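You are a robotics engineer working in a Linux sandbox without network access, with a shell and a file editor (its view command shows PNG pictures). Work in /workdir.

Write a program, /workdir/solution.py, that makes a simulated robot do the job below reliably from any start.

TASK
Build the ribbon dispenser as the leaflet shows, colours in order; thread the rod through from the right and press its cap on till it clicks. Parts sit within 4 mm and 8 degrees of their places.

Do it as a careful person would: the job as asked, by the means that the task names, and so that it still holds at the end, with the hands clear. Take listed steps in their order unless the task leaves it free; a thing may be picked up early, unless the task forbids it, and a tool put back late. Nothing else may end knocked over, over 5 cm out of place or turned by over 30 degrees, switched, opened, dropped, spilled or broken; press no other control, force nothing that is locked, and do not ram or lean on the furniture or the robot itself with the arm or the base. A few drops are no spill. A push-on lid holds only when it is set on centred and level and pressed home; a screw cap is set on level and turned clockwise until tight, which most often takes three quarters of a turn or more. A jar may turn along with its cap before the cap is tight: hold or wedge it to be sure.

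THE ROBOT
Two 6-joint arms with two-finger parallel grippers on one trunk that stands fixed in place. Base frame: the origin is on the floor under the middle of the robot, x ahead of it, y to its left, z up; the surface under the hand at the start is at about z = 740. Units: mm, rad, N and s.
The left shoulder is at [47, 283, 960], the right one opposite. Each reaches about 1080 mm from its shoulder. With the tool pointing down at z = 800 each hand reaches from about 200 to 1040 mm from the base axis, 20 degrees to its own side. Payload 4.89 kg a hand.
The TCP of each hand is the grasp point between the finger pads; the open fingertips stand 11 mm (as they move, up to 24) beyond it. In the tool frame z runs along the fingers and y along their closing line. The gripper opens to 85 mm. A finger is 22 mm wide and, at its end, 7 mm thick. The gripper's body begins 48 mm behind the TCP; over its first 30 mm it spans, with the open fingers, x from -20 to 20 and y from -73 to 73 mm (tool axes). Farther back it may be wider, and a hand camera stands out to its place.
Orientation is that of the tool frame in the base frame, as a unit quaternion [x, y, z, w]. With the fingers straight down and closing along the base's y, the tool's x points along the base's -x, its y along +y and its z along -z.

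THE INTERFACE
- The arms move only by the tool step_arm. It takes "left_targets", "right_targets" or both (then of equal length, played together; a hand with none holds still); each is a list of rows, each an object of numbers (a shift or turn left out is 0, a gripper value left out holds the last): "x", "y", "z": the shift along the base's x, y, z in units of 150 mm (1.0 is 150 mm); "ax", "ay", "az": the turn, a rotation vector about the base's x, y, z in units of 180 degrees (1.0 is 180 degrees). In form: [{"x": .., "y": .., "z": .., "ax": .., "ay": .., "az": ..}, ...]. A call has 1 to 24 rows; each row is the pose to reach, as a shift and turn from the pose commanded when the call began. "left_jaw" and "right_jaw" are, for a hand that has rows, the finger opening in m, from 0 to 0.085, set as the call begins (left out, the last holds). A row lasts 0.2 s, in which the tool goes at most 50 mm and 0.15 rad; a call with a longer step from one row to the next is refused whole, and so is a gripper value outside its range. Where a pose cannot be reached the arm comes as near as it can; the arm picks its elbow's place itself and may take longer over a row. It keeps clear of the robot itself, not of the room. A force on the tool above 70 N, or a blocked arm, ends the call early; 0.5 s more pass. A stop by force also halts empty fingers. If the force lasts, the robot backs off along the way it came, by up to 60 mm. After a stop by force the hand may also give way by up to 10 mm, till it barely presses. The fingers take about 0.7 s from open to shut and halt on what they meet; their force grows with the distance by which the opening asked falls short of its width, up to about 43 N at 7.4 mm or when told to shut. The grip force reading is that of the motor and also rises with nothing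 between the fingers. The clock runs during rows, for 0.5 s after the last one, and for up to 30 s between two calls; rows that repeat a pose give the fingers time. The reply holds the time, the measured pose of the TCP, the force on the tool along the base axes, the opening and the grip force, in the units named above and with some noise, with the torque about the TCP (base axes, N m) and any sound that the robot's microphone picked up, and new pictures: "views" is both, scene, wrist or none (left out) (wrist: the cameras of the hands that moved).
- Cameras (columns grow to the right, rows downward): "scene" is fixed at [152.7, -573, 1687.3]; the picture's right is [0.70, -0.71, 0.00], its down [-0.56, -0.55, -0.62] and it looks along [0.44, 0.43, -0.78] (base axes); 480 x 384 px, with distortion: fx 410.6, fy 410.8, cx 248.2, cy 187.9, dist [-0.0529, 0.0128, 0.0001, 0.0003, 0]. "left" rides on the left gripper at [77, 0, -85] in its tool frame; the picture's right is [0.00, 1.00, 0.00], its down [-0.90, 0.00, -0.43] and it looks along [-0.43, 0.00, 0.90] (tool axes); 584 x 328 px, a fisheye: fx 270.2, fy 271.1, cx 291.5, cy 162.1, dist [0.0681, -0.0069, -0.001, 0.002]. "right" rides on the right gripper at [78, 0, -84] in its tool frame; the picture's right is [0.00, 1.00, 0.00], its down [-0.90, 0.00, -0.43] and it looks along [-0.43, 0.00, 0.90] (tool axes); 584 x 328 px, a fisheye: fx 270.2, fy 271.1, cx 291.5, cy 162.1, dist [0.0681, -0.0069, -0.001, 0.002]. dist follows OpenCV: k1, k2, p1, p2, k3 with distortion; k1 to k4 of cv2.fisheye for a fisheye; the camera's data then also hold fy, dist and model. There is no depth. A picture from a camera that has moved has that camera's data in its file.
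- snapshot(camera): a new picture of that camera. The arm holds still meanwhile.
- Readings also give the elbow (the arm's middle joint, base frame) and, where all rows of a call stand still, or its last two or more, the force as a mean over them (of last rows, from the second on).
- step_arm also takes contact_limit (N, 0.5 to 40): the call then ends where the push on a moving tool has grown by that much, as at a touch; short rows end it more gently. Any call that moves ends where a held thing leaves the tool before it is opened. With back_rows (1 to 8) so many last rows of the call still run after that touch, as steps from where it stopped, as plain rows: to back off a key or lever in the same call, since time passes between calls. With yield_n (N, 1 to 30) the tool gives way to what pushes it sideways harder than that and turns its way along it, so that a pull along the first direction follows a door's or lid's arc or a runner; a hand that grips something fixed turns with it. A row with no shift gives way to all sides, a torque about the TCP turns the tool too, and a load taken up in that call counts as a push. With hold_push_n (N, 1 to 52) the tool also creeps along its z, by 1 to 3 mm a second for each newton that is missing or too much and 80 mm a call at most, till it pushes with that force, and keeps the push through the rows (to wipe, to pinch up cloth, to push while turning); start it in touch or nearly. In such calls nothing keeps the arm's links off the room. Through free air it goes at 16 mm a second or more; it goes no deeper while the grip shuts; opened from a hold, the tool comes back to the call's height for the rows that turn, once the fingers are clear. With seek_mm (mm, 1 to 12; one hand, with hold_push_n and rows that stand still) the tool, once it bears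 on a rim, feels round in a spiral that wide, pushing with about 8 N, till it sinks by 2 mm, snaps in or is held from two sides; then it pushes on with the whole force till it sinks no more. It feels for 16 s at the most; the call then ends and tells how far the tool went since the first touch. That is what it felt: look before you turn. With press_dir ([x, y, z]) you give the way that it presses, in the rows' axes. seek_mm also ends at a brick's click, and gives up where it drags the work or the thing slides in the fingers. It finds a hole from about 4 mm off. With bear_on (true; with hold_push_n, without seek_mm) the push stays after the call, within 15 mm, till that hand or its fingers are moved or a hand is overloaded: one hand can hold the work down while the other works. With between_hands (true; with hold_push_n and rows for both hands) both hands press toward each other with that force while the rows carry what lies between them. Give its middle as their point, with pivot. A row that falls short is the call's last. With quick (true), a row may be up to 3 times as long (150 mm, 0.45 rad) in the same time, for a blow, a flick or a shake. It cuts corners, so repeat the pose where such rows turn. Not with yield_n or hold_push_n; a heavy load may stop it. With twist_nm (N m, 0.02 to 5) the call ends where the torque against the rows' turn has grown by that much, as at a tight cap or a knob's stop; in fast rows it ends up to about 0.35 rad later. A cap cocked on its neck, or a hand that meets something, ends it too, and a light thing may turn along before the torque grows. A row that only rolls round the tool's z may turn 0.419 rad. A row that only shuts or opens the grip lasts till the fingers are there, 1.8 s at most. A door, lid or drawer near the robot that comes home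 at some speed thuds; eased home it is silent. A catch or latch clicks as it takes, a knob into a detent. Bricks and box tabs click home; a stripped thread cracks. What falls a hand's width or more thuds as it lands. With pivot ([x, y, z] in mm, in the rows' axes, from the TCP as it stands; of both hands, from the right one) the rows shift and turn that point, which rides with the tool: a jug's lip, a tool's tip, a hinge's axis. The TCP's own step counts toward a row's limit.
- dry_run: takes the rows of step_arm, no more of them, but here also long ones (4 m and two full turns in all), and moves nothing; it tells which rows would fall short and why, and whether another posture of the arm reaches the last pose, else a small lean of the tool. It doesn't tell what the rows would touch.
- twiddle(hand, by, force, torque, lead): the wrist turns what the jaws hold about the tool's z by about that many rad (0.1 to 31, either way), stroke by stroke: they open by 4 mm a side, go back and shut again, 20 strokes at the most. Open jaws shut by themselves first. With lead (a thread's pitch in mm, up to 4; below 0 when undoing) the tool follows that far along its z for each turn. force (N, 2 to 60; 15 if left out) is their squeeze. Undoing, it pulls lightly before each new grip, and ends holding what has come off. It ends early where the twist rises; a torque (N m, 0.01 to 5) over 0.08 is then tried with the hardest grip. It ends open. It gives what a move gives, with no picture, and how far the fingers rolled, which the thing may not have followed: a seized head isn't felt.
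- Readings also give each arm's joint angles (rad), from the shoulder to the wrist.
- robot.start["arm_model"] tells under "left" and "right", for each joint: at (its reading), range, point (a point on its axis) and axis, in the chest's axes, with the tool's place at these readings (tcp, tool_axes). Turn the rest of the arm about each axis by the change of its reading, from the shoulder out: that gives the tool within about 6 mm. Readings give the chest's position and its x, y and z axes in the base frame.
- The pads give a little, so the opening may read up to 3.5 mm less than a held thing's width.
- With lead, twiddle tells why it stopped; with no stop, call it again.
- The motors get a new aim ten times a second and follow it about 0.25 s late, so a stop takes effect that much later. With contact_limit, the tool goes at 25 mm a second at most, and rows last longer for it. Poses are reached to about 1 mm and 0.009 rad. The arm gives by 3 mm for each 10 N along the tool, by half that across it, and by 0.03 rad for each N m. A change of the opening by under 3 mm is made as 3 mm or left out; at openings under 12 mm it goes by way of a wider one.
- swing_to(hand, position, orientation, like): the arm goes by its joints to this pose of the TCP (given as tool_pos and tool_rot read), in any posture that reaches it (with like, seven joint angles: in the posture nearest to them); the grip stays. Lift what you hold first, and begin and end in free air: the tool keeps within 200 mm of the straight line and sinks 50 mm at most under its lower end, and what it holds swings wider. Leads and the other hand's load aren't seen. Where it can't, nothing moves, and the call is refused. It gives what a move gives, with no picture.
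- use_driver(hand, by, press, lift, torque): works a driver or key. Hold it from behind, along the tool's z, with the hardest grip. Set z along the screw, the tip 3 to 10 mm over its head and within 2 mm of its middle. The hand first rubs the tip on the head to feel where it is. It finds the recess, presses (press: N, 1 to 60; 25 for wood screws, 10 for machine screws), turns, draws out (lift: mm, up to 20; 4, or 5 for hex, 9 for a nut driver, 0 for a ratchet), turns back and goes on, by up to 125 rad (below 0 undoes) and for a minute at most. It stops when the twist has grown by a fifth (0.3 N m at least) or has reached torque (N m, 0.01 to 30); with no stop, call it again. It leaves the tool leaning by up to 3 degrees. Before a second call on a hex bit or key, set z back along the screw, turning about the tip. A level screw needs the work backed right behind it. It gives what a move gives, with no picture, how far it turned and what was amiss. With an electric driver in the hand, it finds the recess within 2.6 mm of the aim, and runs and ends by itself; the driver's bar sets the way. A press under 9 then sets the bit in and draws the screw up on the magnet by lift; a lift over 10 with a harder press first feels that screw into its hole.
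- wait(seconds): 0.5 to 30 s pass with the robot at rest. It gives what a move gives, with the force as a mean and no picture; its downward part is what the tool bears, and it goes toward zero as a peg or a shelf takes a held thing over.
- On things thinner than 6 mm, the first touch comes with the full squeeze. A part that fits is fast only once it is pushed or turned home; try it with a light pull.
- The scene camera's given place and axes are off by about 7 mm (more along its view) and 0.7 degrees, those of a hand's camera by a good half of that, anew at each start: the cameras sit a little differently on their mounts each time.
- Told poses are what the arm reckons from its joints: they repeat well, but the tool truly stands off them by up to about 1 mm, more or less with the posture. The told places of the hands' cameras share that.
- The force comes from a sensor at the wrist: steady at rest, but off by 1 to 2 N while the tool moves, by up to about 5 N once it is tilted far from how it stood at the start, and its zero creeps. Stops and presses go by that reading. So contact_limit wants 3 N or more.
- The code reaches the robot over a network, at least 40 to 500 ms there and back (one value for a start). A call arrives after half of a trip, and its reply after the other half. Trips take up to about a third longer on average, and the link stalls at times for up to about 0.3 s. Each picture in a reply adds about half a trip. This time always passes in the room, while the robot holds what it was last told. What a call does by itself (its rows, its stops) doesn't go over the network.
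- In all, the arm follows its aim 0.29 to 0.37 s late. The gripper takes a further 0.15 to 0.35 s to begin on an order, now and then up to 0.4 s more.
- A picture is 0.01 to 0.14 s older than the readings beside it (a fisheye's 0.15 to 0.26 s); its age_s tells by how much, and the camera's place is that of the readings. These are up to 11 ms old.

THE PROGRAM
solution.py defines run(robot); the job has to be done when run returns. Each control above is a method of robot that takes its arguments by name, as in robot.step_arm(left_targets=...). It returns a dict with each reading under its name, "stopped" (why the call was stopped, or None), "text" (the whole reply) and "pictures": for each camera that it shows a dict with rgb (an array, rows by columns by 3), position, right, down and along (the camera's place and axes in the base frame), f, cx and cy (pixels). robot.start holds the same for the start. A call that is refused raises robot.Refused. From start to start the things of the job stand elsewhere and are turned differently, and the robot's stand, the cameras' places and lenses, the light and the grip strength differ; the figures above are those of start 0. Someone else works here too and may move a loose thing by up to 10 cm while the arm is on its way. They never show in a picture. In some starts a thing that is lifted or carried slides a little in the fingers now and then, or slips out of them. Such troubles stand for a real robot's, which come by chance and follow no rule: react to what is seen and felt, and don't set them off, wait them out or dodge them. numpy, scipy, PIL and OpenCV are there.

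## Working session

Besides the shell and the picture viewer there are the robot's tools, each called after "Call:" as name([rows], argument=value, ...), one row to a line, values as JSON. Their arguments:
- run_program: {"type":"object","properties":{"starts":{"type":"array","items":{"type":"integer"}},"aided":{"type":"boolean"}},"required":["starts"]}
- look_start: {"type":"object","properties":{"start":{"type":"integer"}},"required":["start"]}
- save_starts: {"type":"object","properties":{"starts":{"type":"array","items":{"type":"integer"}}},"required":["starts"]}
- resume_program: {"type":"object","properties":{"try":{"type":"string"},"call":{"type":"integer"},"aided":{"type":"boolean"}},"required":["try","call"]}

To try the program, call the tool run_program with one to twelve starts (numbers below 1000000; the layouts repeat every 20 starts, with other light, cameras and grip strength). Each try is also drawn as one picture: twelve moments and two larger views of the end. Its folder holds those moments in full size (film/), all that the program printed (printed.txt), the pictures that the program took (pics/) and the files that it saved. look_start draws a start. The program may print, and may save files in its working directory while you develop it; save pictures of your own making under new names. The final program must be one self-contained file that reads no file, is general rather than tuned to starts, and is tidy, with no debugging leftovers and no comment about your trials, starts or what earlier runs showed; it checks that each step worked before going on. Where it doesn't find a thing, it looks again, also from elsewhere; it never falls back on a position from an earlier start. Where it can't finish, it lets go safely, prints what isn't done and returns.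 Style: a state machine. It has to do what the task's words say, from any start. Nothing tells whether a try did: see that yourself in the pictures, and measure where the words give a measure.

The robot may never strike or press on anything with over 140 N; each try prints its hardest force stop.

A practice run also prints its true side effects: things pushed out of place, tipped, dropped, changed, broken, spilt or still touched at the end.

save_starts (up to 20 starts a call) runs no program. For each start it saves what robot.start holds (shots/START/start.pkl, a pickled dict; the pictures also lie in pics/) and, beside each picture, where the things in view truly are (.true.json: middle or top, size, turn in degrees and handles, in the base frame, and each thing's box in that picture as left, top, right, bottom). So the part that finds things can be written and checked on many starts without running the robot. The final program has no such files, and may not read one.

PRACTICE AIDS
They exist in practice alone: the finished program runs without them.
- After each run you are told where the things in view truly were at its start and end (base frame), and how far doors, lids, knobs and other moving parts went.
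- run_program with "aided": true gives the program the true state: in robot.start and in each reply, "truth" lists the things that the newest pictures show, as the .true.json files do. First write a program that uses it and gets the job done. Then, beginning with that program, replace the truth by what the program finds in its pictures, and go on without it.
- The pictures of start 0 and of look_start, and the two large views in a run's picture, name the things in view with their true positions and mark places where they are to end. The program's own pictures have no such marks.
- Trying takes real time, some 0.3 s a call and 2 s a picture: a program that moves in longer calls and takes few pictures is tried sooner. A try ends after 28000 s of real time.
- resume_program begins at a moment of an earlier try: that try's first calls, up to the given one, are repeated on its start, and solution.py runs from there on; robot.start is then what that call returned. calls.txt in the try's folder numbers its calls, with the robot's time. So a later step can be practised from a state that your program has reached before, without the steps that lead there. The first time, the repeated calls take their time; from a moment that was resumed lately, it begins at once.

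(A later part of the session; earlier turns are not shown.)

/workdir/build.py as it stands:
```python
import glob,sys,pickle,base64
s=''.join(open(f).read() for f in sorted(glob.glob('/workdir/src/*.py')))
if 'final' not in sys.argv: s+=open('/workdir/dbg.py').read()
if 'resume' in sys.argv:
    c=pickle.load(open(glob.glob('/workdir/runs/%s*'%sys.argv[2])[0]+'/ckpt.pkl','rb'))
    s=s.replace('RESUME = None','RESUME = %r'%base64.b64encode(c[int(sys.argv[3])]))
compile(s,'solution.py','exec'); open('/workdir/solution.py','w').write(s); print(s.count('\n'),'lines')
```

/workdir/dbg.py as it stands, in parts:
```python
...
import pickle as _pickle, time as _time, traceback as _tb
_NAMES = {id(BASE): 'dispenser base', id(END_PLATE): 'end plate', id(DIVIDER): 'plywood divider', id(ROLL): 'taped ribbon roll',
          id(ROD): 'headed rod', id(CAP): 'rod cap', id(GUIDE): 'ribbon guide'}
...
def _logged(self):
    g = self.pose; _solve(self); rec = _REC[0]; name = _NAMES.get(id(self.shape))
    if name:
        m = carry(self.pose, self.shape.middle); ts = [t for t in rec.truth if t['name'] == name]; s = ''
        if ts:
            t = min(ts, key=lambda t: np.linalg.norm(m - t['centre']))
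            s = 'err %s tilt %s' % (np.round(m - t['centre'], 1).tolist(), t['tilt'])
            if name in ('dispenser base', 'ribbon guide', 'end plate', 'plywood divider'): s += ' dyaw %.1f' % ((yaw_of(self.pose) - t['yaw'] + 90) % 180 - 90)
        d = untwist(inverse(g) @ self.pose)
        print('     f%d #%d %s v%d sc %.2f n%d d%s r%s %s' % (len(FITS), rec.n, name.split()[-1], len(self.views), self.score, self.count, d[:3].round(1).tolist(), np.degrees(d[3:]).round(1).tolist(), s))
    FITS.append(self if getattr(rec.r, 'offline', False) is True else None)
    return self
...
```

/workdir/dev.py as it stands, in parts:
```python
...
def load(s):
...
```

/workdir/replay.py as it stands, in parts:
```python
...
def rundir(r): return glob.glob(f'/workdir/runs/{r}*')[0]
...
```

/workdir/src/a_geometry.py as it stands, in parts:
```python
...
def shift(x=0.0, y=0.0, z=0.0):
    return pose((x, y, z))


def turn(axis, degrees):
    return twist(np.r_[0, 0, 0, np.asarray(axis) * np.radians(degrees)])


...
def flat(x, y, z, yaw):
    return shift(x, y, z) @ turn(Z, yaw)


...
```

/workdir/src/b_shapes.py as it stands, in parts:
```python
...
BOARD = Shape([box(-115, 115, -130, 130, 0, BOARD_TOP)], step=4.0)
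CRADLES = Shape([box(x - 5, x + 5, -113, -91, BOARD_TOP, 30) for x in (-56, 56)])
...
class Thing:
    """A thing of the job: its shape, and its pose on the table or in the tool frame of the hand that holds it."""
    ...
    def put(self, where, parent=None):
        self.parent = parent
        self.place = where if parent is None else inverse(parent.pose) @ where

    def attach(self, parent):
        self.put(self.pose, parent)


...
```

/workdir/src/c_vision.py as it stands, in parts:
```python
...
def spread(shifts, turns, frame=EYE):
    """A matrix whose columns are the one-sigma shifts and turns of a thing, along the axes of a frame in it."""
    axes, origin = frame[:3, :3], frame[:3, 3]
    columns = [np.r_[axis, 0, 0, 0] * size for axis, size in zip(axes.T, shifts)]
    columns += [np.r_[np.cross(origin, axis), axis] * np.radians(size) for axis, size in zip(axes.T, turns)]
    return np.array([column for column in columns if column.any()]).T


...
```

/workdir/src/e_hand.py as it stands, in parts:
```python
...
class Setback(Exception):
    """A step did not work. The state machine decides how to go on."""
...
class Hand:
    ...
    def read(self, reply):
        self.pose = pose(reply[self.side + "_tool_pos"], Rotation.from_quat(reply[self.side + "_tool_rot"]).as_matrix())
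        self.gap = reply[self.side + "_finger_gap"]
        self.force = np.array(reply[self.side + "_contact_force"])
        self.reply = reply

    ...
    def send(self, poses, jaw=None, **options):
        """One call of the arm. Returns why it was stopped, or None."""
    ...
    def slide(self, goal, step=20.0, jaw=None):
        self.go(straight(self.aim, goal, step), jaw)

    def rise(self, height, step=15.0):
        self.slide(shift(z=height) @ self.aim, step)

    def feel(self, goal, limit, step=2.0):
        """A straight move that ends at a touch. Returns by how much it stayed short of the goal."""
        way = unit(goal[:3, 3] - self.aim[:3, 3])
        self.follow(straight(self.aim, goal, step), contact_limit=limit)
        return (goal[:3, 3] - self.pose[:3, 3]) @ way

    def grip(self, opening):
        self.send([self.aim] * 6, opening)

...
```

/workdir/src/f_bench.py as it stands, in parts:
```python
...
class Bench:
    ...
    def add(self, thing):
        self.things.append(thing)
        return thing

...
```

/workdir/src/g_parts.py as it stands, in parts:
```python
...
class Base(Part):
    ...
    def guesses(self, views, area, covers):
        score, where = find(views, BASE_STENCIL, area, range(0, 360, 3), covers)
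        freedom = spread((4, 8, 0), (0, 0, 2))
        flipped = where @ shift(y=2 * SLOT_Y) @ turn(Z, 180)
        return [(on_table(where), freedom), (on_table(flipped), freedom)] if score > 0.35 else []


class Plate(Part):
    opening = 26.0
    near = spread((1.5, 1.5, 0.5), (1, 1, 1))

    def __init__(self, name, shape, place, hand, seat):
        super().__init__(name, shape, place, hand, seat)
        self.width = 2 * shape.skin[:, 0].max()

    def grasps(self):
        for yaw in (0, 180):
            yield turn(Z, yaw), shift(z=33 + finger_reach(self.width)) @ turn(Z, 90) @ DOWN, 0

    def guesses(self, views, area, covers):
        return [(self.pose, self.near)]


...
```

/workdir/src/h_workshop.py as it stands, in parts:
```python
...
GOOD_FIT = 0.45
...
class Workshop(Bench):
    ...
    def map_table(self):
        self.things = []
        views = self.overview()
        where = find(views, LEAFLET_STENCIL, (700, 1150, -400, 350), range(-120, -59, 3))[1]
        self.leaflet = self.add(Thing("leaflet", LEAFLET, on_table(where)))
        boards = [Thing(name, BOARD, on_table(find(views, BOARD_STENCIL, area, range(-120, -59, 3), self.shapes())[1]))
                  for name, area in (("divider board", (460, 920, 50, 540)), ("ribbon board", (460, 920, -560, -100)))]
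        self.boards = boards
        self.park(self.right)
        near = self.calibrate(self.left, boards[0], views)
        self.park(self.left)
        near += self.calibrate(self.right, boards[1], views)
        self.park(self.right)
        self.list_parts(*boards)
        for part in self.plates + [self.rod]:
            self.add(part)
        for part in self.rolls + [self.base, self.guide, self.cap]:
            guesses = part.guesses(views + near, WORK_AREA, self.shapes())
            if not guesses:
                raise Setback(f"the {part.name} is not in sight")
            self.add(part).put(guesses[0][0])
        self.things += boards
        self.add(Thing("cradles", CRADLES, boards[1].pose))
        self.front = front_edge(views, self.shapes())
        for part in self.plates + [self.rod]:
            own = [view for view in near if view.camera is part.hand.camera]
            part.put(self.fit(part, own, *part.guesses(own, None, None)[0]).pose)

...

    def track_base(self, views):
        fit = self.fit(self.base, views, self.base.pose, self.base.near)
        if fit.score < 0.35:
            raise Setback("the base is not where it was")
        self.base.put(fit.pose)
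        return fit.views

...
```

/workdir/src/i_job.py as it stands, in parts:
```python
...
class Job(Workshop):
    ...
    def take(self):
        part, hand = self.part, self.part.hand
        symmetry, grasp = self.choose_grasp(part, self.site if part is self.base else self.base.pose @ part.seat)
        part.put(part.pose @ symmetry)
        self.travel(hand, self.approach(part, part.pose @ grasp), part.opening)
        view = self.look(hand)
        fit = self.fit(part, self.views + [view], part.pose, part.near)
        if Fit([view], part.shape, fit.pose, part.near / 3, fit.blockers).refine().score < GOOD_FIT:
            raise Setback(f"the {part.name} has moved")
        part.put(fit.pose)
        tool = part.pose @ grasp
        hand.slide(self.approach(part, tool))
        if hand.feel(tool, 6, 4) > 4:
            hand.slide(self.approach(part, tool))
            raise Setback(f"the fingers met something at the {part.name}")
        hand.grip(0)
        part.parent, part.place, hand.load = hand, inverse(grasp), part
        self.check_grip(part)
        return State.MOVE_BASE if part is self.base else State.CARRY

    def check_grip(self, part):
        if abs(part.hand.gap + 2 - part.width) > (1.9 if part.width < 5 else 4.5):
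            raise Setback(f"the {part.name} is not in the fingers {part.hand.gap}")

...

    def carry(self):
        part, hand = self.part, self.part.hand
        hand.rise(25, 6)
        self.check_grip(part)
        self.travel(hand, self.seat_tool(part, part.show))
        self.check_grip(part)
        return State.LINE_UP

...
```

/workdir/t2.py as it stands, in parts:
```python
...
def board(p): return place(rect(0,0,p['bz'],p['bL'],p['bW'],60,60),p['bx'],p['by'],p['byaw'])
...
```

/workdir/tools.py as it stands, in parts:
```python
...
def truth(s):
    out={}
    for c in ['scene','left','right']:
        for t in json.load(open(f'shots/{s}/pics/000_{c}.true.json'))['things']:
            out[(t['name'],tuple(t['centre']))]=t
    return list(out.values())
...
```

Call:
run_program(starts=[8,0], aided=true)

```text
start 8: the program ran to its end; ended at 173 s after 59 calls; force stops 0; side effects: dispenser end0 is still touched; picture: runs/009_start8/film.png
truly, at the start (base frame, mm): dispenser base middle [622.0, 7.0, 758.0], turned -90.0 degrees; end plate middle [594.0, 418.0, 776.0], turned -85.0 degrees; end plate middle [599.0, 358.0, 776.0], turned -85.0 degrees; plywood divider middle [673.0, 426.0, 773.0], turned -85.0 degrees; plywood divider middle [678.0, 372.0, 773.0], turned -85.0 degrees; plywood divider middle [683.0, 318.0, 773.0], turned -85.0 degrees; plywood divider middle [688.0, 265.0, 773.0], turned -85.0 degrees; taped ribbon roll middle [584.0, -399.0, 759.0], turned 84.0 degrees; taped ribbon roll middle [599.0, -200.0, 766.0], turned 49.0 degrees; taped ribbon roll middle [472.0, -36.0, 752.0], turned 8.0 degrees; taped ribbon roll middle [589.0, -301.0, 766.0], turned -102.0 degrees; taped ribbon roll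 middle [412.0, -219.0, 752.0], turned -80.0 degrees; headed rod middle [513.0, -241.0, 768.0], turned -106.0 degrees; ribbon guide middle [486.0, 147.0, 761.0], turned -99.0 degrees; rod cap middle [583.0, 314.0, 764.0], turned -10.0 degrees; ribbon board middle [613.0, -260.0, 755.0], turned -102.0 degrees
truly, at the end (base frame, mm): dispenser base middle [627.0, -196.0, 758.0], turned -91.0 degrees; end plate middle [629.0, 91.0, 856.0], turned -91.0 degrees; end plate middle [632.0, -278.0, 784.0], turned -91.0 degrees; plywood divider middle [710.0, 82.0, 843.0], turned -92.0 degrees; plywood divider middle [708.0, 31.0, 823.0], turned -92.0 degrees; plywood divider middle [706.0, -19.0, 804.0], turned -92.0 degrees; plywood divider middle [704.0, -69.0, 784.0], turned -92.0 degrees; taped ribbon roll middle [606.0, -549.0, 761.0], turned 69.0 degrees; taped ribbon roll middle [597.0, -358.0, 766.0], turned 57.0 degrees; taped ribbon roll middle [460.0, -94.0, 752.0], turned -13.0 degrees; taped ribbon roll middle [601.0, -454.0, 766.0], turned -93.0 degrees; taped ribbon roll middle [412.0, -219.0, 752.0], turned -80.0 degrees; headed rod middle [519.0, -402.0, 768.0], turned -96.0 degrees; ribbon guide middle [513.0, -77.0, 779.0], turned 175.0 degrees; rod cap middle [606.0, -20.0, 796.0], turned -16.0 degrees; divider board middle [621.0, 19.0, 792.0], turned -92.0 degrees
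.1] err [-0.9, -0.2, -1.0] tilt 0 dyaw 0.3
     f1 #25 plate v3 sc 0.67 n356 d[0.0, -0.1, -0.8] r[-0.4, -0.2, -0.6] err [-0.9, 0.2, -1.0] tilt 0 dyaw -0.3
     f2 #25 divider v3 sc 0.65 n250 d[0.6, -0.1, -0.1] r[0.4, 0.1, -0.6] err [-0.9, -0.9, 0.1] tilt 0 dyaw -0.4
     f3 #25 divider v3 sc 0.67 n228 d[0.5, -0.3, -0.1] r[0.2, -0.1, 0.1] err [-0.9, -0.1, 0.1] tilt 0 dyaw 0.3
     f4 #25 divider v3 sc 0.67 n229 d[0.3, -0.3, -0.2] r[0.4, -0.2, -0.4] err [-1.0, -0.2, 0.0] tilt 0 dyaw -0.2
     f5 #25 divider v3 sc 0.66 n198 d[0.1, -0.4, -0.3] r[0.4, -0.0, -0.7] err [-1.0, -0.6, -0.1] tilt 0 dyaw -0.5
     f6 #25 rod v3 sc 0.52 n621 d[1.3, -0.8, -0.4] r[-0.0, -0.1, 0.1] err [-1.5, 0.6, -0.4] tilt 90
#25 LOCATE base
     f7 #29 base v2 sc 0.74 n831 d[0.6, -1.4, 0.0] r[0.0, 0.0, 0.1] err [-0.9, -0.1, 0.0] tilt 0 dyaw 0.1
     f8 #29 base v2 sc 0.53 n870 d[-0.6, 17.4, 0.0] r[0.0, 0.0, 0.1] err [-0.9, -0.1, 0.0] tilt 0 dyaw 0.1
#29 LOCATE end plate
#29 TAKE end plate
     f9 #31 plate v1 sc 0.78 n85 d[0.9, -0.3, 0.2] r[-0.1, -0.8, 0.0] err [-1.1, -0.6, -0.8] tilt 0 dyaw 0.3
#34 CARRY end plate
#36 LINE_UP end plate
     f10 #39 base v2 sc 0.68 n742 d[0.3, 0.6, 0.0] r[0.0, 0.0, 0.2] err [-0.2, -0.5, 0.0] tilt 0 dyaw 0.3
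     f11 #39 plate v2 sc 0.88 n129 d[-0.0, 1.3, 1.0] r[0.7, -0.0, 0.3] err [-0.0, -0.4, 0.7] tilt 1 dyaw 0.4
#41 LOWER end plate
lowered end plate 0.2 [-1.9  0.9  6.4] [0.08, 0.0, 0.0]
#42 RELEASE end plate
#44 VERIFY end plate
     f12 #46 base v2 sc 0.68 n719 d[0.0, 0.3, 0.0] r[0.0, 0.0, -0.1] err [0.0, -0.5, 0.0] tilt 0 dyaw 0.2
     f13 #46 plate v2 sc 0.80 n205 d[1.0, -0.6, -0.3] r[-0.9, -0.7, -0.3] err [0.2, -1.1, -0.6] tilt 0 dyaw -0.0
#46 LOCATE end plate
#46 TAKE end plate
     f14 #48 plate v1 sc 0.86 n84 d[0.7, -0.5, -0.1] r[0.1, -0.9, -0.2] err [-1.4, -0.0, -1.1] tilt 0 dyaw -0.5
#51 CARRY end plate
CARRY: the end plate is not in the fingers 11.9
#53 RECOVER end plate
#53 LINE_UP end plate
     f15 #56 base v2 sc 0.14 n533 d[-0.2, -0.1, 0.0] r[0.0, 0.0, -2.1] err [-5.0, 200.7, 0.0] tilt 0 dyaw 0.1
LINE_UP: the base is not where it was
#56 RECOVER end plate
#56 LINE_UP end plate
     f16 #59 base v2 sc 0.12 n528 d[1.3, -0.3, 0.0] r[0.0, 0.0, -2.0] err [-5.3, 201.2, 0.0] tilt 0 dyaw -0.8
LINE_UP: the base is not where it was
#59 RECOVER end plate
#59 GIVE_UP end plate
Not done: end plate, divider, divider, divider, divider, white roll, green roll, red roll, yellow roll, purple roll, rod, cap, guide
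END calls 59 real 202 cpu 36 clock 172.6

start 0: the program ran to its end; ended at 194 s after 76 calls; force stops 0; side effects: dispenser wall3 is still touched; picture: runs/009_start0/film.png
truly, at the start (base frame, mm): dispenser base middle [592.0, -64.0, 758.0], turned -110.0 degrees; end plate middle [632.0, 324.0, 776.0], turned -94.0 degrees; end plate middle [627.0, 263.0, 776.0], turned -94.0 degrees; plywood divider middle [712.0, 318.0, 773.0], turned -94.0 degrees; plywood divider middle [707.0, 264.0, 773.0], turned -94.0 degrees; plywood divider middle [703.0, 210.0, 773.0], turned -94.0 degrees; plywood divider middle [699.0, 156.0, 773.0], turned -94.0 degrees; taped ribbon roll middle [703.0, -273.0, 763.0], turned 11.0 degrees; taped ribbon roll middle [546.0, -296.0, 766.0], turned -168.0 degrees; taped ribbon roll middle [439.0, -217.0, 759.0], turned 5.0 degrees; taped ribbon roll middle [556.0, -377.0, 766.0], turned 170.0 degrees; taped ribbon roll middle [662.0, -538.0, 752.0], turned -49.0 degrees; headed rod middle [463.0, -363.0, 768.0], turned -92.0 degrees; ribbon guide middle [508.0, 196.0, 767.0], turned 86.0 degrees; rod cap middle [642.0, 215.0, 764.0], turned 139.0 degrees; ribbon board middle [565.0, -358.0, 755.0], turned -88.0 degrees
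truly, at the end (base frame, mm): dispenser base middle [583.0, -83.0, 758.0], turned -110.0 degrees; end plate middle [617.0, -13.0, 784.0], turned -110.0 degrees; end plate middle [562.0, -163.0, 784.0], turned -110.0 degrees; plywood divider middle [693.0, 229.0, 773.0], turned -102.0 degrees; plywood divider middle [682.0, 176.0, 773.0], turned -102.0 degrees; plywood divider middle [670.0, 123.0, 773.0], turned -102.0 degrees; plywood divider middle [621.0, -9.0, 841.0], turned -110.0 degrees; taped ribbon roll middle [703.0, -273.0, 763.0], turned 11.0 degrees; taped ribbon roll middle [546.0, -296.0, 766.0], turned -168.0 degrees; taped ribbon roll middle [439.0, -217.0, 759.0], turned 5.0 degrees; taped ribbon roll middle [556.0, -377.0, 766.0], turned 170.0 degrees; taped ribbon roll middle [662.0, -538.0, 752.0], turned -49.0 degrees; headed rod middle [463.0, -363.0, 768.0], turned -92.0 degrees; ribbon guide middle [475.0, 137.0, 767.0], turned 78.0 degrees; rod cap middle [523.0, 201.0, 764.0], turned -175.0 degrees; divider board middle [593.0, 168.0, 747.0], turned -102.0 degrees
 end plate
     f9 #31 plate v1 sc 0.88 n85 d[0.4, -0.2, 0.1] r[-0.1, -0.6, -0.3] err [0.6, 0.0, -0.7] tilt 0 dyaw -1.0
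#34 CARRY end plate
#36 LINE_UP end plate
     f10 #39 base v2 sc 0.70 n753 d[0.3, -0.4, 0.0] r[0.0, 0.0, 0.1] err [-0.7, -0.6, 0.0] tilt 0 dyaw 0.0
     f11 #39 plate v2 sc 0.88 n129 d[-0.4, -1.1, 0.5] r[-0.4, 0.1, 0.4] err [0.2, 0.3, -0.5] tilt 0 dyaw 0.3
#41 LOWER end plate
lowered end plate -0.2 [-0.5 -0.1  1.8] [0.03, -0.04, -0.01]
#42 RELEASE end plate
#44 VERIFY end plate
     f12 #46 base v2 sc 0.68 n728 d[-0.1, -0.1, 0.0] r[0.0, 0.0, -0.1] err [-0.8, -0.5, 0.0] tilt 0 dyaw -0.1
     f13 #46 plate v2 sc 0.79 n204 d[1.2, -0.3, -0.7] r[-0.5, -1.3, -0.5] err [-0.7, -0.7, -1.0] tilt 0 dyaw -0.6
#46 LOCATE end plate
#46 TAKE end plate
     f14 #48 plate v1 sc 0.83 n59 d[0.4, -0.5, -0.0] r[0.1, -0.3, -0.6] err [0.4, 0.1, -1.0] tilt 0 dyaw -1.3
#51 CARRY end plate
#53 LINE_UP end plate
     f15 #56 base v2 sc 0.78 n525 d[0.2, -0.6, 0.0] r[0.0, 0.0, 0.0] err [-1.4, -0.5, 0.0] tilt 0 dyaw -0.1
     f16 #56 plate v2 sc 0.84 n129 d[0.1, -0.5, 0.6] r[0.1, 0.1, 0.6] err [-0.1, -0.4, -0.3] tilt 1 dyaw 0.5
#58 LOWER end plate
lowered end plate 0.2 [0.6 0.3 1. ] [0.06, -0.02, 0.02]
#59 RELEASE end plate
#61 VERIFY end plate
     f17 #63 base v2 sc 0.78 n457 d[-0.1, 0.0, 0.0] r[0.0, 0.0, -0.0] err [-1.3, -0.4, 0.0] tilt 0 dyaw -0.1
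     f18 #63 plate v2 sc 0.77 n202 d[-0.5, -0.1, -0.5] r[0.1, 0.5, -0.1] err [-0.8, 0.2, -0.8] tilt 0 dyaw -0.2
#63 LOCATE divider
#63 TAKE divider
     f19 #65 divider v1 sc 0.89 n54 d[-0.4, 0.2, 0.1] r[0.0, 0.2, -0.7] err [0.0, 0.0, 0.4] tilt 0 dyaw -0.8
TAKE: the divider is not in the fingers 4.0
#68 RECOVER divider
#68 LINE_UP divider
     f20 #71 base v2 sc 0.71 n166 d[0.1, 0.3, 0.0] r[0.0, 0.0, 0.0] err [-1.1, -0.6, 0.0] tilt 0 dyaw -0.1
     f21 #71 divider v2 sc 0.85 n70 d[0.1, -0.1, -1.2] r[0.3, -0.1, -0.2] err [-0.5, 0.4, -0.8] tilt 0 dyaw -0.2
LINE_UP: the left arm did not get through (fell short)
#72 RECOVER divider
#72 LINE_UP divider
     f22 #75 base v2 sc 0.76 n431 d[-0.2, -0.1, 0.0] r[0.0, 0.0, -0.0] err [-1.2, -0.4, 0.0] tilt 0 dyaw -0.1
     f23 #75 divider v2 sc 0.77 n114 d[-0.3, -0.2, 0.9] r[-0.5, 0.0, 0.2] err [0.1, -0.7, -0.0] tilt 1 dyaw -0.2
LINE_UP: the left arm did not get through (fell short)
#76 RECOVER divider
#76 GIVE_UP divider
Not done: divider, divider, divider, divider, white roll, green roll, red roll, yellow roll, purple roll, rod, cap, guide
END calls 76 real 224 cpu 37 clock 194.3
```

```bash
cd /workdir && ls runs/009_start8 runs/009_start8/film; python - <<'E'
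from replay import *
import numpy as np
np.set_printoptions(precision=1,suppress=True,linewidth=200)
for r,cs in (('009_start8',range(47,55)),('009_start0',range(64,73))):
    log=pickle.load(open(rundir(r)+'/log.pkl','rb'))
    for c in cs:
        n,k,e=log[c]; side='left' if 'left_targets' in k else 'right'
        rows=k[side+'_targets']
        print(c,side,len(rows),{a:b for a,b in k.items() if 'targets' not in a},np.array(e[side+'_tool_pos']),e[side+'_finger_gap'],e[side+'_contact_force'],np.array([rows[-1][a]*150 for a in 'xyz']),e['clock'])
E
```

```text
runs/009_start8:
calls.txt
ckpt.pkl
film
film.png
log.pkl
pics
printed.txt
solution.py

runs/009_start8/film:
00_0s.png
01_14s.png
02_29s.png
03_42s.png
04_55s.png
05_94s.png
06_99s.png
07_113s.png
08_128s.png
09_144s.png
10_160s.png
11_173s.png
47 left 12 {'left_jaw': 0.026} [593.5 419.  854.9] 26.5 [-1.0, -0.6, 0.1] [-35.9 493.8  -9.8] 148.8
48 left 2 {'views': 'wrist'} [593.6 418.6 854.9] 26.5 [-1.0, -0.4, -0.2] [0. 0. 0.] 150.2
49 left 1 {} [593.2 419.6 855.1] 26.5 [-0.8, -0.1, -0.2] [-0.7  0.9 -0.1] 151.7
50 left 14 {'contact_limit': 6} [593.  418.8 800.1] 26.5 [-0.1, 0.2, 0.2] [  0.1  -1.1 -55. ] 155.4
51 left 6 {'left_jaw': 0.0} [593.  418.8 800.1] 8.2 [0.1, -0.3, 0.3] [0. 0. 0.] 158.2
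52 left 5 {} [592.7 418.1 824.5] 8.2 [-0.8, -0.6, -4.6] [ 0.  0. 25.] 160.2
53 left 9 {} [628.8  90.5 879.3] 11.9 [-1.5, 9.1, -3.1] [  37.  -329.8   54. ] 163.1
54 right 4 {'right_jaw': 0.085} [628.8  35.1 921.8] 85.3 [-0.8, 0.8, -0.2] [  0.1 164.9   0.3] 164.9
64 left 4 {'left_jaw': 0.026} [698.4 156.5 856.1] 26.4 [-0.3, -0.5, 0.4] [ 72.1 146.5 -12.1] 172.5
65 left 2 {'views': 'wrist'} [698.4 156.4 856.2] 26.4 [-0.7, -1.2, 0.4] [0. 0. 0.] 173.7
66 left 1 {} [698.2 156.3 856.2] 26.4 [-0.2, -0.1, 0.6] [ 0.3 -0.1 -0.1] 174.9
67 left 14 {'contact_limit': 6} [698.6 156.4 800.9] 26.4 [-0.3, -0.4, 0.7] [ -0.   -0.2 -55. ] 178.5
68 left 6 {'left_jaw': 0.0} [698.6 156.4 800.9] 4.0 [-0.2, -0.3, 1.1] [0. 0. 0.] 180.9
69 right 3 {'right_jaw': 0.085} [647.1  42.9 890.5] 85.2 [1.7, -2.4, 1.8] [ 39.7  84.2 -30.8] 182.5
70 right 2 {'views': 'wrist'} [647.1  42.9 890.7] 85.2 [1.1, -2.5, 2.2] [0. 0. 0.] 183.7
71 left 2 {'views': 'wrist'} [698.6 156.5 800.9] 4.0 [-0.2, -0.5, 1.0] [0. 0. 0.] 185.0
72 left 11 {} [648.7  49.  844.9] 4.0 [13.3, 26.0, -21.0] [ -83.5 -178.3   79.1] 187.9
```

View /workdir/runs/009_start8/film.png

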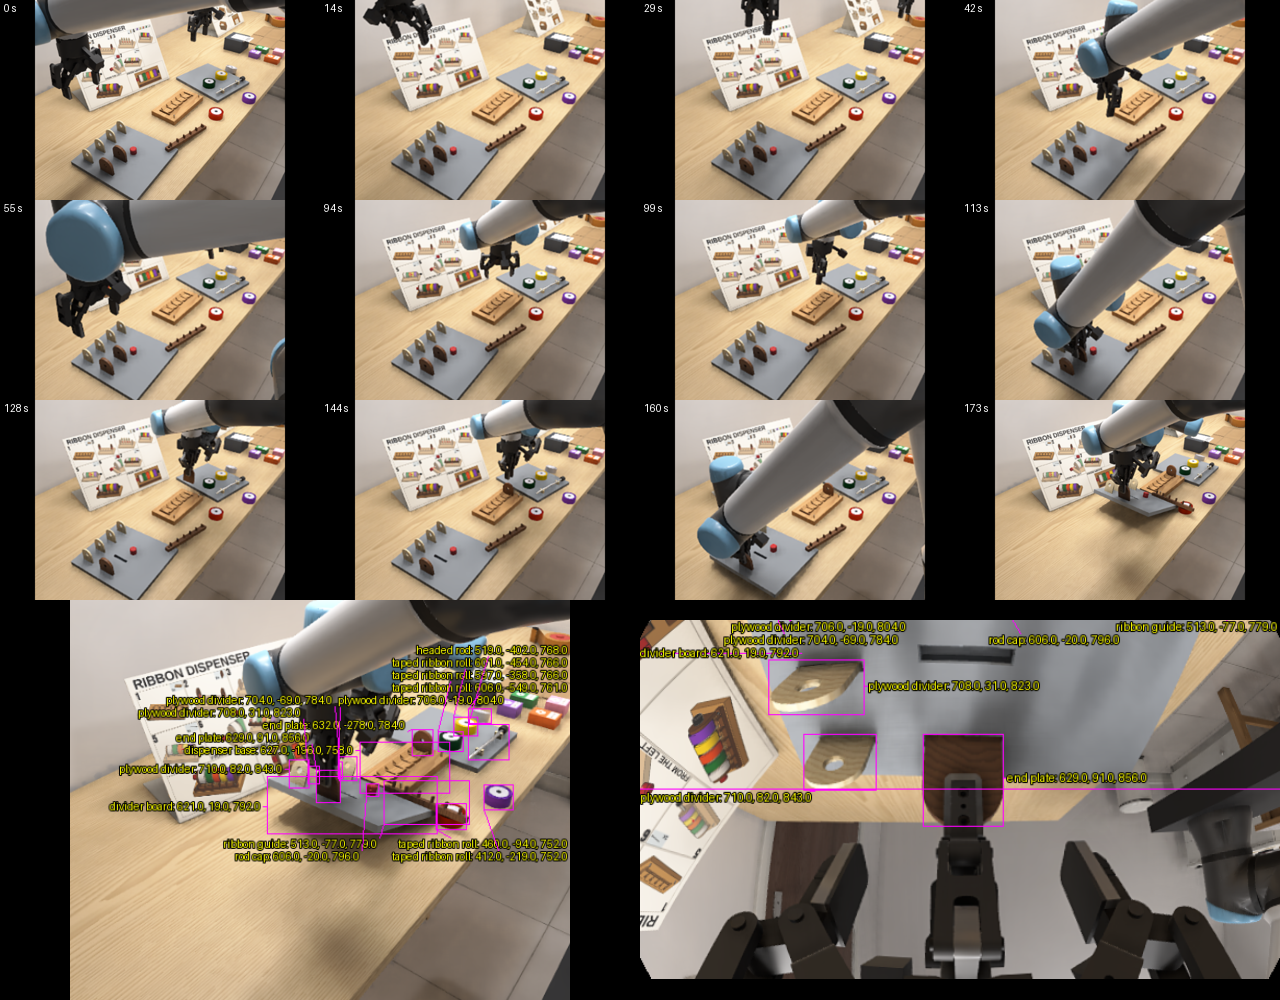

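```bash
cd /workdir
python - <<'E'
def sub(f,a,b,n=1):
    s=open(f).read(); assert s.count(a)>=1,(f,a); s=s.replace(a,b) if n==0 else s.replace(a,b,n); open(f,'w').write(s)
sub('src/e_hand.py','''    def grip(self''','''    def wiggle(self):
        """A dying sway that leaves a held part in the middle of its play."""
        centre = self.aim
        sways = [centre @ flat(0.5 * size, size, 0, 0) for size in (1.6, -1.3, 1.0, -0.7)]
        sways += [centre @ turn(Z, size) for size in (2.2, -1.8, 1.4, -1.0, 0.6, 0)]
        self.send([sway for sway in sways for _ in range(2)])

    def grip(self''')
f='src/h_workshop.py'
sub(f,'''        for part in self.plates + [self.rod]:
            self.add(part)
''','''        for part in self.plates + [self.rod]:
            self.add(part).attach(boards[part is self.rod])
''')
sub(f,'''        self.add(Thing("cradles", CRADLES, boards[1].pose))
''','''        self.add(Thing("cradles", CRADLES, boards[1].pose)).attach(boards[1])
''')
sub(f,'''        for part in self.plates + [self.rod]:
            own = [view for view in near if view.camera is part.hand.camera]
            part.put(self.fit(part, own, *part.guesses(own, None, None)[0]).pose)
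''','')
sub(f,'''    def track_base(self''','''    def track_board(self, board, views):
        fit = self.fit(board, views, board.pose, spread((3, 3, 0), (0, 0, 1.5)))
        if fit.score < GOOD_FIT:
            raise Setback(f"the {board.name} is not where it was")
        board.put(fit.pose)

    def track_base(self''')
f='src/g_parts.py'
sub(f,'near = spread((1.5, 1.5, 0.5), (1, 1, 1))','near = spread((1.5, 0.3, 0), (0, 0, 0))')
f='src/i_job.py'
sub(f,'''        fit = self.fit(part, self.views + [view], part.pose, part.near)
''','''        if part in self.plates:
            self.track_board(part.parent, [view])
        fit = self.fit(part, self.views + [view], part.pose, part.near)
''')
sub(f,'''        part.put(fit.pose)
        tool''','''        part.put(fit.pose, part.parent)
        tool''')
sub(f,'''        hand.grip(0)
''','''        self.unloaded = hand.force
        hand.grip(0)
''')
sub(f,'''        if abs(part.hand.gap + 2 - part.width) > (1.9 if part.width < 5 else 4.5):''','''        if not max(part.width - 5, 1.5) < part.hand.gap < part.width + 2.5:''')
sub(f,'''    def carry(self):
        part, hand = self.part, self.part.hand
        hand.rise(25, 6)
''','''    def draw_up(self, hand, height):
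        """Lifts a part out of its slot. Where it jams and takes its stand along, it is eased loose first."""
        low = hand.aim
        for _ in range(4):
            short = hand.feel(shift(z=height) @ low, 3.5, 2.5)
            print("drawn", round(short, 1), hand.force - self.unloaded, hand.gap)
            if short < 2 and hand.force[2] - self.unloaded[2] > -2:
                return
            hand.slide(low, 4)
            hand.wiggle()
        raise Setback(f"the {hand.load.name} is stuck")

    def carry(self):
        part, hand = self.part, self.part.hand
        self.draw_up(hand, 14)
        hand.rise(12)
''')
sub('dbg.py',"_NAMES = {","_NAMES = {id(BOARD): 'divider board', ")
sub('dbg.py',"if name in ('dispenser base',","if name in ('divider board', 'dispenser base',")
E
python build.py
```

```text
1585 lines
```

Call:
run_program(starts=[8,0,3], aided=true)

```text
start 8: the program ran to its end; ended at 103 s after 31 calls; force stops 0; side effects: none; picture: runs/010_start8/film.png
truly, at the start (base frame, mm): dispenser base middle [622.0, 7.0, 758.0], turned -90.0 degrees; end plate middle [594.0, 418.0, 776.0], turned -85.0 degrees; end plate middle [599.0, 358.0, 776.0], turned -85.0 degrees; plywood divider middle [673.0, 426.0, 773.0], turned -85.0 degrees; plywood divider middle [678.0, 372.0, 773.0], turned -85.0 degrees; plywood divider middle [683.0, 318.0, 773.0], turned -85.0 degrees; plywood divider middle [688.0, 265.0, 773.0], turned -85.0 degrees; taped ribbon roll middle [584.0, -399.0, 759.0], turned 84.0 degrees; taped ribbon roll middle [599.0, -200.0, 766.0], turned 49.0 degrees; taped ribbon roll middle [472.0, -36.0, 752.0], turned 8.0 degrees; taped ribbon roll middle [589.0, -301.0, 766.0], turned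 -102.0 degrees; taped ribbon roll middle [412.0, -219.0, 752.0], turned -80.0 degrees; headed rod middle [513.0, -241.0, 768.0], turned -106.0 degrees; ribbon guide middle [486.0, 147.0, 761.0], turned -99.0 degrees; rod cap middle [583.0, 314.0, 764.0], turned -10.0 degrees; ribbon board middle [613.0, -260.0, 755.0], turned -102.0 degrees
truly, at the end (base frame, mm): dispenser base middle [622.0, 7.0, 758.0], turned -90.0 degrees; end plate middle [594.0, 418.0, 776.0], turned -85.0 degrees; end plate middle [599.0, 358.0, 776.0], turned -85.0 degrees; plywood divider middle [673.0, 426.0, 773.0], turned -85.0 degrees; plywood divider middle [678.0, 372.0, 773.0], turned -85.0 degrees; plywood divider middle [683.0, 318.0, 773.0], turned -85.0 degrees; plywood divider middle [688.0, 265.0, 773.0], turned -85.0 degrees; taped ribbon roll middle [584.0, -399.0, 759.0], turned 84.0 degrees; taped ribbon roll middle [599.0, -200.0, 766.0], turned 49.0 degrees; taped ribbon roll middle [472.0, -36.0, 752.0], turned 8.0 degrees; taped ribbon roll middle [589.0, -301.0, 766.0], turned -102.0 degrees; taped ribbon roll middle [412.0, -219.0, 752.0], turned -80.0 degrees; headed rod middle [513.0, -241.0, 768.0], turned -106.0 degrees; ribbon guide middle [486.0, 147.0, 761.0], turned -99.0 degrees; rod cap middle [583.0, 314.0, 764.0], turned -10.0 degrees; divider board middle [596.0, 337.0, 747.0], turned -85.0 degrees
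#0 SURVEY 
#25 LOCATE base
     f0 #29 base v2 sc 0.74 n832 d[0.6, 1.0, 0.0] r[0.0, 0.0, 0.1] err [-1.0, -0.1, 0.0] tilt 0 dyaw 0.1
     f1 #29 base v2 sc 0.52 n872 d[-0.5, 15.1, 0.0] r[0.0, 0.0, 0.1] err [-1.1, -0.0, 0.0] tilt 0 dyaw 0.1
#29 LOCATE end plate
#29 TAKE end plate
Traceback (most recent call last):
  File "solution.py", line 1582, in run
    else: Job(rec).work()
          ~~~~~~~~~~~~~^^
  File "solution.py", line 1345, in work
    state = getattr(self, state.name.lower())()
  File "solution.py", line 1570, in outer
    return inner(self)
  File "solution.py", line 1375, in take
    self.track_board(part.parent, [view])
    ~~~~~~~~~~~~~~~~^^^^^^^^^^^^^^^^^^^^^
  File "solution.py", line 1249, in track_board
    fit = self.fit(board, views, board.pose, spread((3, 3, 0), (0, 0, 1.5)))
                                 ^^^^^^^^^^
AttributeError: 'NoneType' object has no attribute 'pose'

END calls 31 real 90 cpu 26 clock 102.3

start 0: the program ran to its end; ended at 100 s after 31 calls; force stops 0; side effects: none; picture: runs/010_start0/film.png
truly, at the start (base frame, mm): dispenser base middle [592.0, -64.0, 758.0], turned -110.0 degrees; end plate middle [632.0, 324.0, 776.0], turned -94.0 degrees; end plate middle [627.0, 263.0, 776.0], turned -94.0 degrees; plywood divider middle [712.0, 318.0, 773.0], turned -94.0 degrees; plywood divider middle [707.0, 264.0, 773.0], turned -94.0 degrees; plywood divider middle [703.0, 210.0, 773.0], turned -94.0 degrees; plywood divider middle [699.0, 156.0, 773.0], turned -94.0 degrees; taped ribbon roll middle [703.0, -273.0, 763.0], turned 11.0 degrees; taped ribbon roll middle [546.0, -296.0, 766.0], turned -168.0 degrees; taped ribbon roll middle [439.0, -217.0, 759.0], turned 5.0 degrees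; taped ribbon roll middle [556.0, -377.0, 766.0], turned 170.0 degrees; taped ribbon roll middle [662.0, -538.0, 752.0], turned -49.0 degrees; headed rod middle [463.0, -363.0, 768.0], turned -92.0 degrees; ribbon guide middle [508.0, 196.0, 767.0], turned 86.0 degrees; rod cap middle [642.0, 215.0, 764.0], turned 139.0 degrees; ribbon board middle [565.0, -358.0, 755.0], turned -88.0 degrees
truly, at the end (base frame, mm): dispenser base middle [592.0, -64.0, 758.0], turned -110.0 degrees; end plate middle [632.0, 324.0, 776.0], turned -94.0 degrees; end plate middle [627.0, 263.0, 776.0], turned -94.0 degrees; plywood divider middle [712.0, 318.0, 773.0], turned -94.0 degrees; plywood divider middle [707.0, 264.0, 773.0], turned -94.0 degrees; plywood divider middle [703.0, 210.0, 773.0], turned -94.0 degrees; plywood divider middle [699.0, 156.0, 773.0], turned -94.0 degrees; taped ribbon roll middle [703.0, -273.0, 763.0], turned 11.0 degrees; taped ribbon roll middle [546.0, -296.0, 766.0], turned -168.0 degrees; taped ribbon roll middle [439.0, -217.0, 759.0], turned 5.0 degrees; taped ribbon roll middle [556.0, -377.0, 766.0], turned 170.0 degrees; taped ribbon roll middle [662.0, -538.0, 752.0], turned -49.0 degrees; headed rod middle [463.0, -363.0, 768.0], turned -92.0 degrees; ribbon guide middle [508.0, 196.0, 767.0], turned 86.0 degrees; rod cap middle [642.0, 215.0, 764.0], turned 139.0 degrees; divider board middle [621.0, 244.0, 747.0], turned -94.0 degrees
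#0 SURVEY 
#25 LOCATE base
     f0 #29 base v2 sc 0.77 n852 d[-0.3, -0.9, 0.0] r[0.0, 0.0, 0.9] err [-0.3, -0.4, 0.0] tilt 0 dyaw -0.1
     f1 #29 base v2 sc 0.54 n870 d[0.3, 16.9, 0.0] r[0.0, 0.0, 0.9] err [-0.2, -0.4, 0.0] tilt 0 dyaw -0.1
#29 LOCATE end plate
#29 TAKE end plate
Traceback (most recent call last):
  File "solution.py", line 1582, in run
    else: Job(rec).work()
          ~~~~~~~~~~~~~^^
  File "solution.py", line 1345, in work
    state = getattr(self, state.name.lower())()
  File "solution.py", line 1570, in outer
    return inner(self)
  File "solution.py", line 1375, in take
    self.track_board(part.parent, [view])
    ~~~~~~~~~~~~~~~~^^^^^^^^^^^^^^^^^^^^^
  File "solution.py", line 1249, in track_board
    fit = self.fit(board, views, board.pose, spread((3, 3, 0), (0, 0, 1.5)))
                                 ^^^^^^^^^^
AttributeError: 'NoneType' object has no attribute 'pose'

END calls 31 real 84 cpu 28 clock 99.6

start 3: the program ran to its end; ended at 140 s after 48 calls; force stops 0; side effects: none; picture: runs/010_start3/film.png
truly, at the start (base frame, mm): dispenser base middle [754.0, -77.0, 758.0], turned 70.0 degrees; end plate middle [774.0, 282.0, 776.0], turned -82.0 degrees; end plate middle [782.0, 222.0, 776.0], turned -82.0 degrees; plywood divider middle [854.0, 293.0, 773.0], turned -82.0 degrees; plywood divider middle [861.0, 239.0, 773.0], turned -82.0 degrees; plywood divider middle [868.0, 186.0, 773.0], turned -82.0 degrees; plywood divider middle [875.0, 132.0, 773.0], turned -82.0 degrees; taped ribbon roll middle [683.0, -500.0, 763.0], turned 89.0 degrees; taped ribbon roll middle [758.0, -326.0, 766.0], turned -2.0 degrees; taped ribbon roll middle [820.0, -415.0, 766.0], turned 160.0 degrees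; taped ribbon roll middle [684.0, -420.0, 766.0], turned -89.0 degrees; taped ribbon roll middle [913.0, -229.0, 752.0], turned 142.0 degrees; headed rod middle [596.0, -379.0, 768.0], turned -89.0 degrees; ribbon guide middle [648.0, 280.0, 767.0], turned -50.0 degrees; rod cap middle [757.0, 152.0, 764.0], turned 17.0 degrees; ribbon board middle [698.0, -375.0, 755.0], turned -89.0 degrees
truly, at the end (base frame, mm): dispenser base middle [660.0, -86.0, 758.0], turned -90.0 degrees; end plate middle [774.0, 282.0, 776.0], turned -82.0 degrees; end plate middle [782.0, 222.0, 776.0], turned -82.0 degrees; plywood divider middle [854.0, 293.0, 773.0], turned -82.0 degrees; plywood divider middle [861.0, 239.0, 773.0], turned -82.0 degrees; plywood divider middle [868.0, 186.0, 773.0], turned -82.0 degrees; plywood divider middle [875.0, 132.0, 773.0], turned -82.0 degrees; taped ribbon roll middle [683.0, -500.0, 763.0], turned 89.0 degrees; taped ribbon roll middle [758.0, -326.0, 766.0], turned -2.0 degrees; taped ribbon roll middle [820.0, -415.0, 766.0], turned 160.0 degrees; taped ribbon roll middle [684.0, -420.0, 766.0], turned -89.0 degrees; taped ribbon roll middle [913.0, -229.0, 752.0], turned 142.0 degrees; headed rod middle [596.0, -379.0, 768.0], turned -89.0 degrees; ribbon guide middle [648.0, 280.0, 767.0], turned -50.0 degrees; rod cap middle [757.0, 152.0, 764.0], turned 17.0 degrees; divider board middle [780.0, 201.0, 747.0], turned -82.0 degrees
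#0 SURVEY 
#25 LOCATE base
     f0 #29 base v2 sc 0.76 n845 d[-0.3, 0.3, 0.0] r[0.0, 0.0, 1.3] err [-1.8, -0.7, 0.0] tilt 0 dyaw 0.3
     f1 #29 base v2 sc 0.56 n825 d[0.3, 16.0, 0.0] r[0.0, 0.0, 1.2] err [-1.6, -0.8, 0.0] tilt 0 dyaw 0.2
#29 TAKE base
     f2 #32 base v3 sc 0.76 n1239 d[0.2, 0.0, 0.0] r[0.0, 0.0, 0.0] err [-1.8, -0.5, 0.0] tilt 0 dyaw 0.3
#35 MOVE_BASE base
#42 LOCATE base
     f3 #46 base v2 sc 0.78 n810 d[-0.1, -0.2, 0.0] r[0.0, 0.0, 0.2] err [-1.8, -0.6, 0.0] tilt 0 dyaw 0.2
     f4 #46 base v2 sc 0.56 n844 d[0.1, 16.1, 0.0] r[0.0, 0.0, 0.2] err [-1.7, -0.5, 0.0] tilt 0 dyaw 0.2
#46 LOCATE end plate
#46 TAKE end plate
Traceback (most recent call last):
  File "solution.py", line 1582, in run
    else: Job(rec).work()
          ~~~~~~~~~~~~~^^
  File "solution.py", line 1345, in work
    state = getattr(self, state.name.lower())()
  File "solution.py", line 1570, in outer
    return inner(self)
  File "solution.py", line 1375, in take
    self.track_board(part.parent, [view])
    ~~~~~~~~~~~~~~~~^^^^^^^^^^^^^^^^^^^^^
  File "solution.py", line 1249, in track_board
    fit = self.fit(board, views, board.pose, spread((3, 3, 0), (0, 0, 1.5)))
                                 ^^^^^^^^^^
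AttributeError: 'NoneType' object has no attribute 'pose'

END calls 48 real 113 cpu 31 clock 140.2
```

```bash
cd /workdir; ls -la --time-style=full-iso runs/010_start*/printed.txt runs/010_start*/solution.py | cut -c25-; python - <<'E'
from tools import truth
import collections
for s in range(20):
    c=collections.Counter(t['name'] for t in truth(s))
    print(s,[c[k] for k in ('dispenser base','end plate','plywood divider','taped ribbon roll','headed rod','ribbon guide','rod cap','ribbon board','divider board')],[k for k in c if 'leaf' in k or 'sheet' in k])
print(truth(8)[0])
print([t for t in truth(8) if 'roll' in t['name']][0])
E
```

```text
   955 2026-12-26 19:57:47.875609751 +0000 runs/010_start0/printed.txt
 72623 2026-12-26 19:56:22.327285866 +0000 runs/010_start0/solution.py
  1322 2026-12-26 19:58:15.367609751 +0000 runs/010_start3/printed.txt
 72623 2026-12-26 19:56:20.439609751 +0000 runs/010_start3/solution.py
   953 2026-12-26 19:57:55.007609751 +0000 runs/010_start8/printed.txt
 72623 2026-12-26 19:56:23.048514521 +0000 runs/010_start8/solution.py
0 [1, 2, 4, 5, 1, 1, 1, 1, 0] []
1 [1, 2, 4, 5, 1, 1, 1, 1, 0] []
2 [1, 2, 4, 5, 1, 1, 1, 1, 0] []
3 [1, 2, 4, 5, 1, 1, 1, 1, 0] []
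4 [1, 2, 4, 5, 1, 1, 1, 1, 0] []
5 [1, 2, 4, 5, 1, 1, 1, 1, 0] []
6 [1, 2, 4, 5, 1, 1, 1, 1, 0] []
7 [1, 2, 4, 5, 1, 1, 1, 1, 0] []
8 [1, 2, 4, 5, 1, 1, 1, 1, 0] []
9 [1, 2, 4, 5, 1, 1, 1, 1, 0] []
10 [1, 2, 4, 5, 1, 1, 1, 1, 0] []
11 [1, 2, 4, 5, 1, 1, 1, 0, 1] []
12 [1, 2, 4, 5, 1, 1, 1, 1, 0] []
13 [1, 2, 4, 5, 1, 1, 1, 0, 1] []
14 [1, 2, 4, 5, 1, 1, 1, 1, 0] []
15 [1, 2, 4, 5, 1, 1, 1, 1, 0] []
16 [1, 2, 4, 5, 1, 1, 1, 1, 0] []
17 [1, 2, 4, 5, 1, 1, 1, 1, 0] []
18 [1, 2, 4, 5, 1, 1, 1, 0, 1] []
19 [1, 2, 4, 5, 1, 1, 1, 1, 0] []
{'name': 'dispenser base', 'centre': [622.0, 7.0, 758.0], 'size': [210.0, 110.0, 36.0], 'yaw': -90.0, 'tilt': 0, 'foot_top_z': [740.0, 776.0], 'box': [348, 32, 514, 133]}
{'name': 'taped ribbon roll', 'centre': [584.0, -399.0, 759.0], 'size': [57.0, 57.0, 25.0], 'yaw': 84.0, 'tilt': 15, 'foot_top_z': [739.0, 780.0], 'box': [92, 36, 141, 89]}
```

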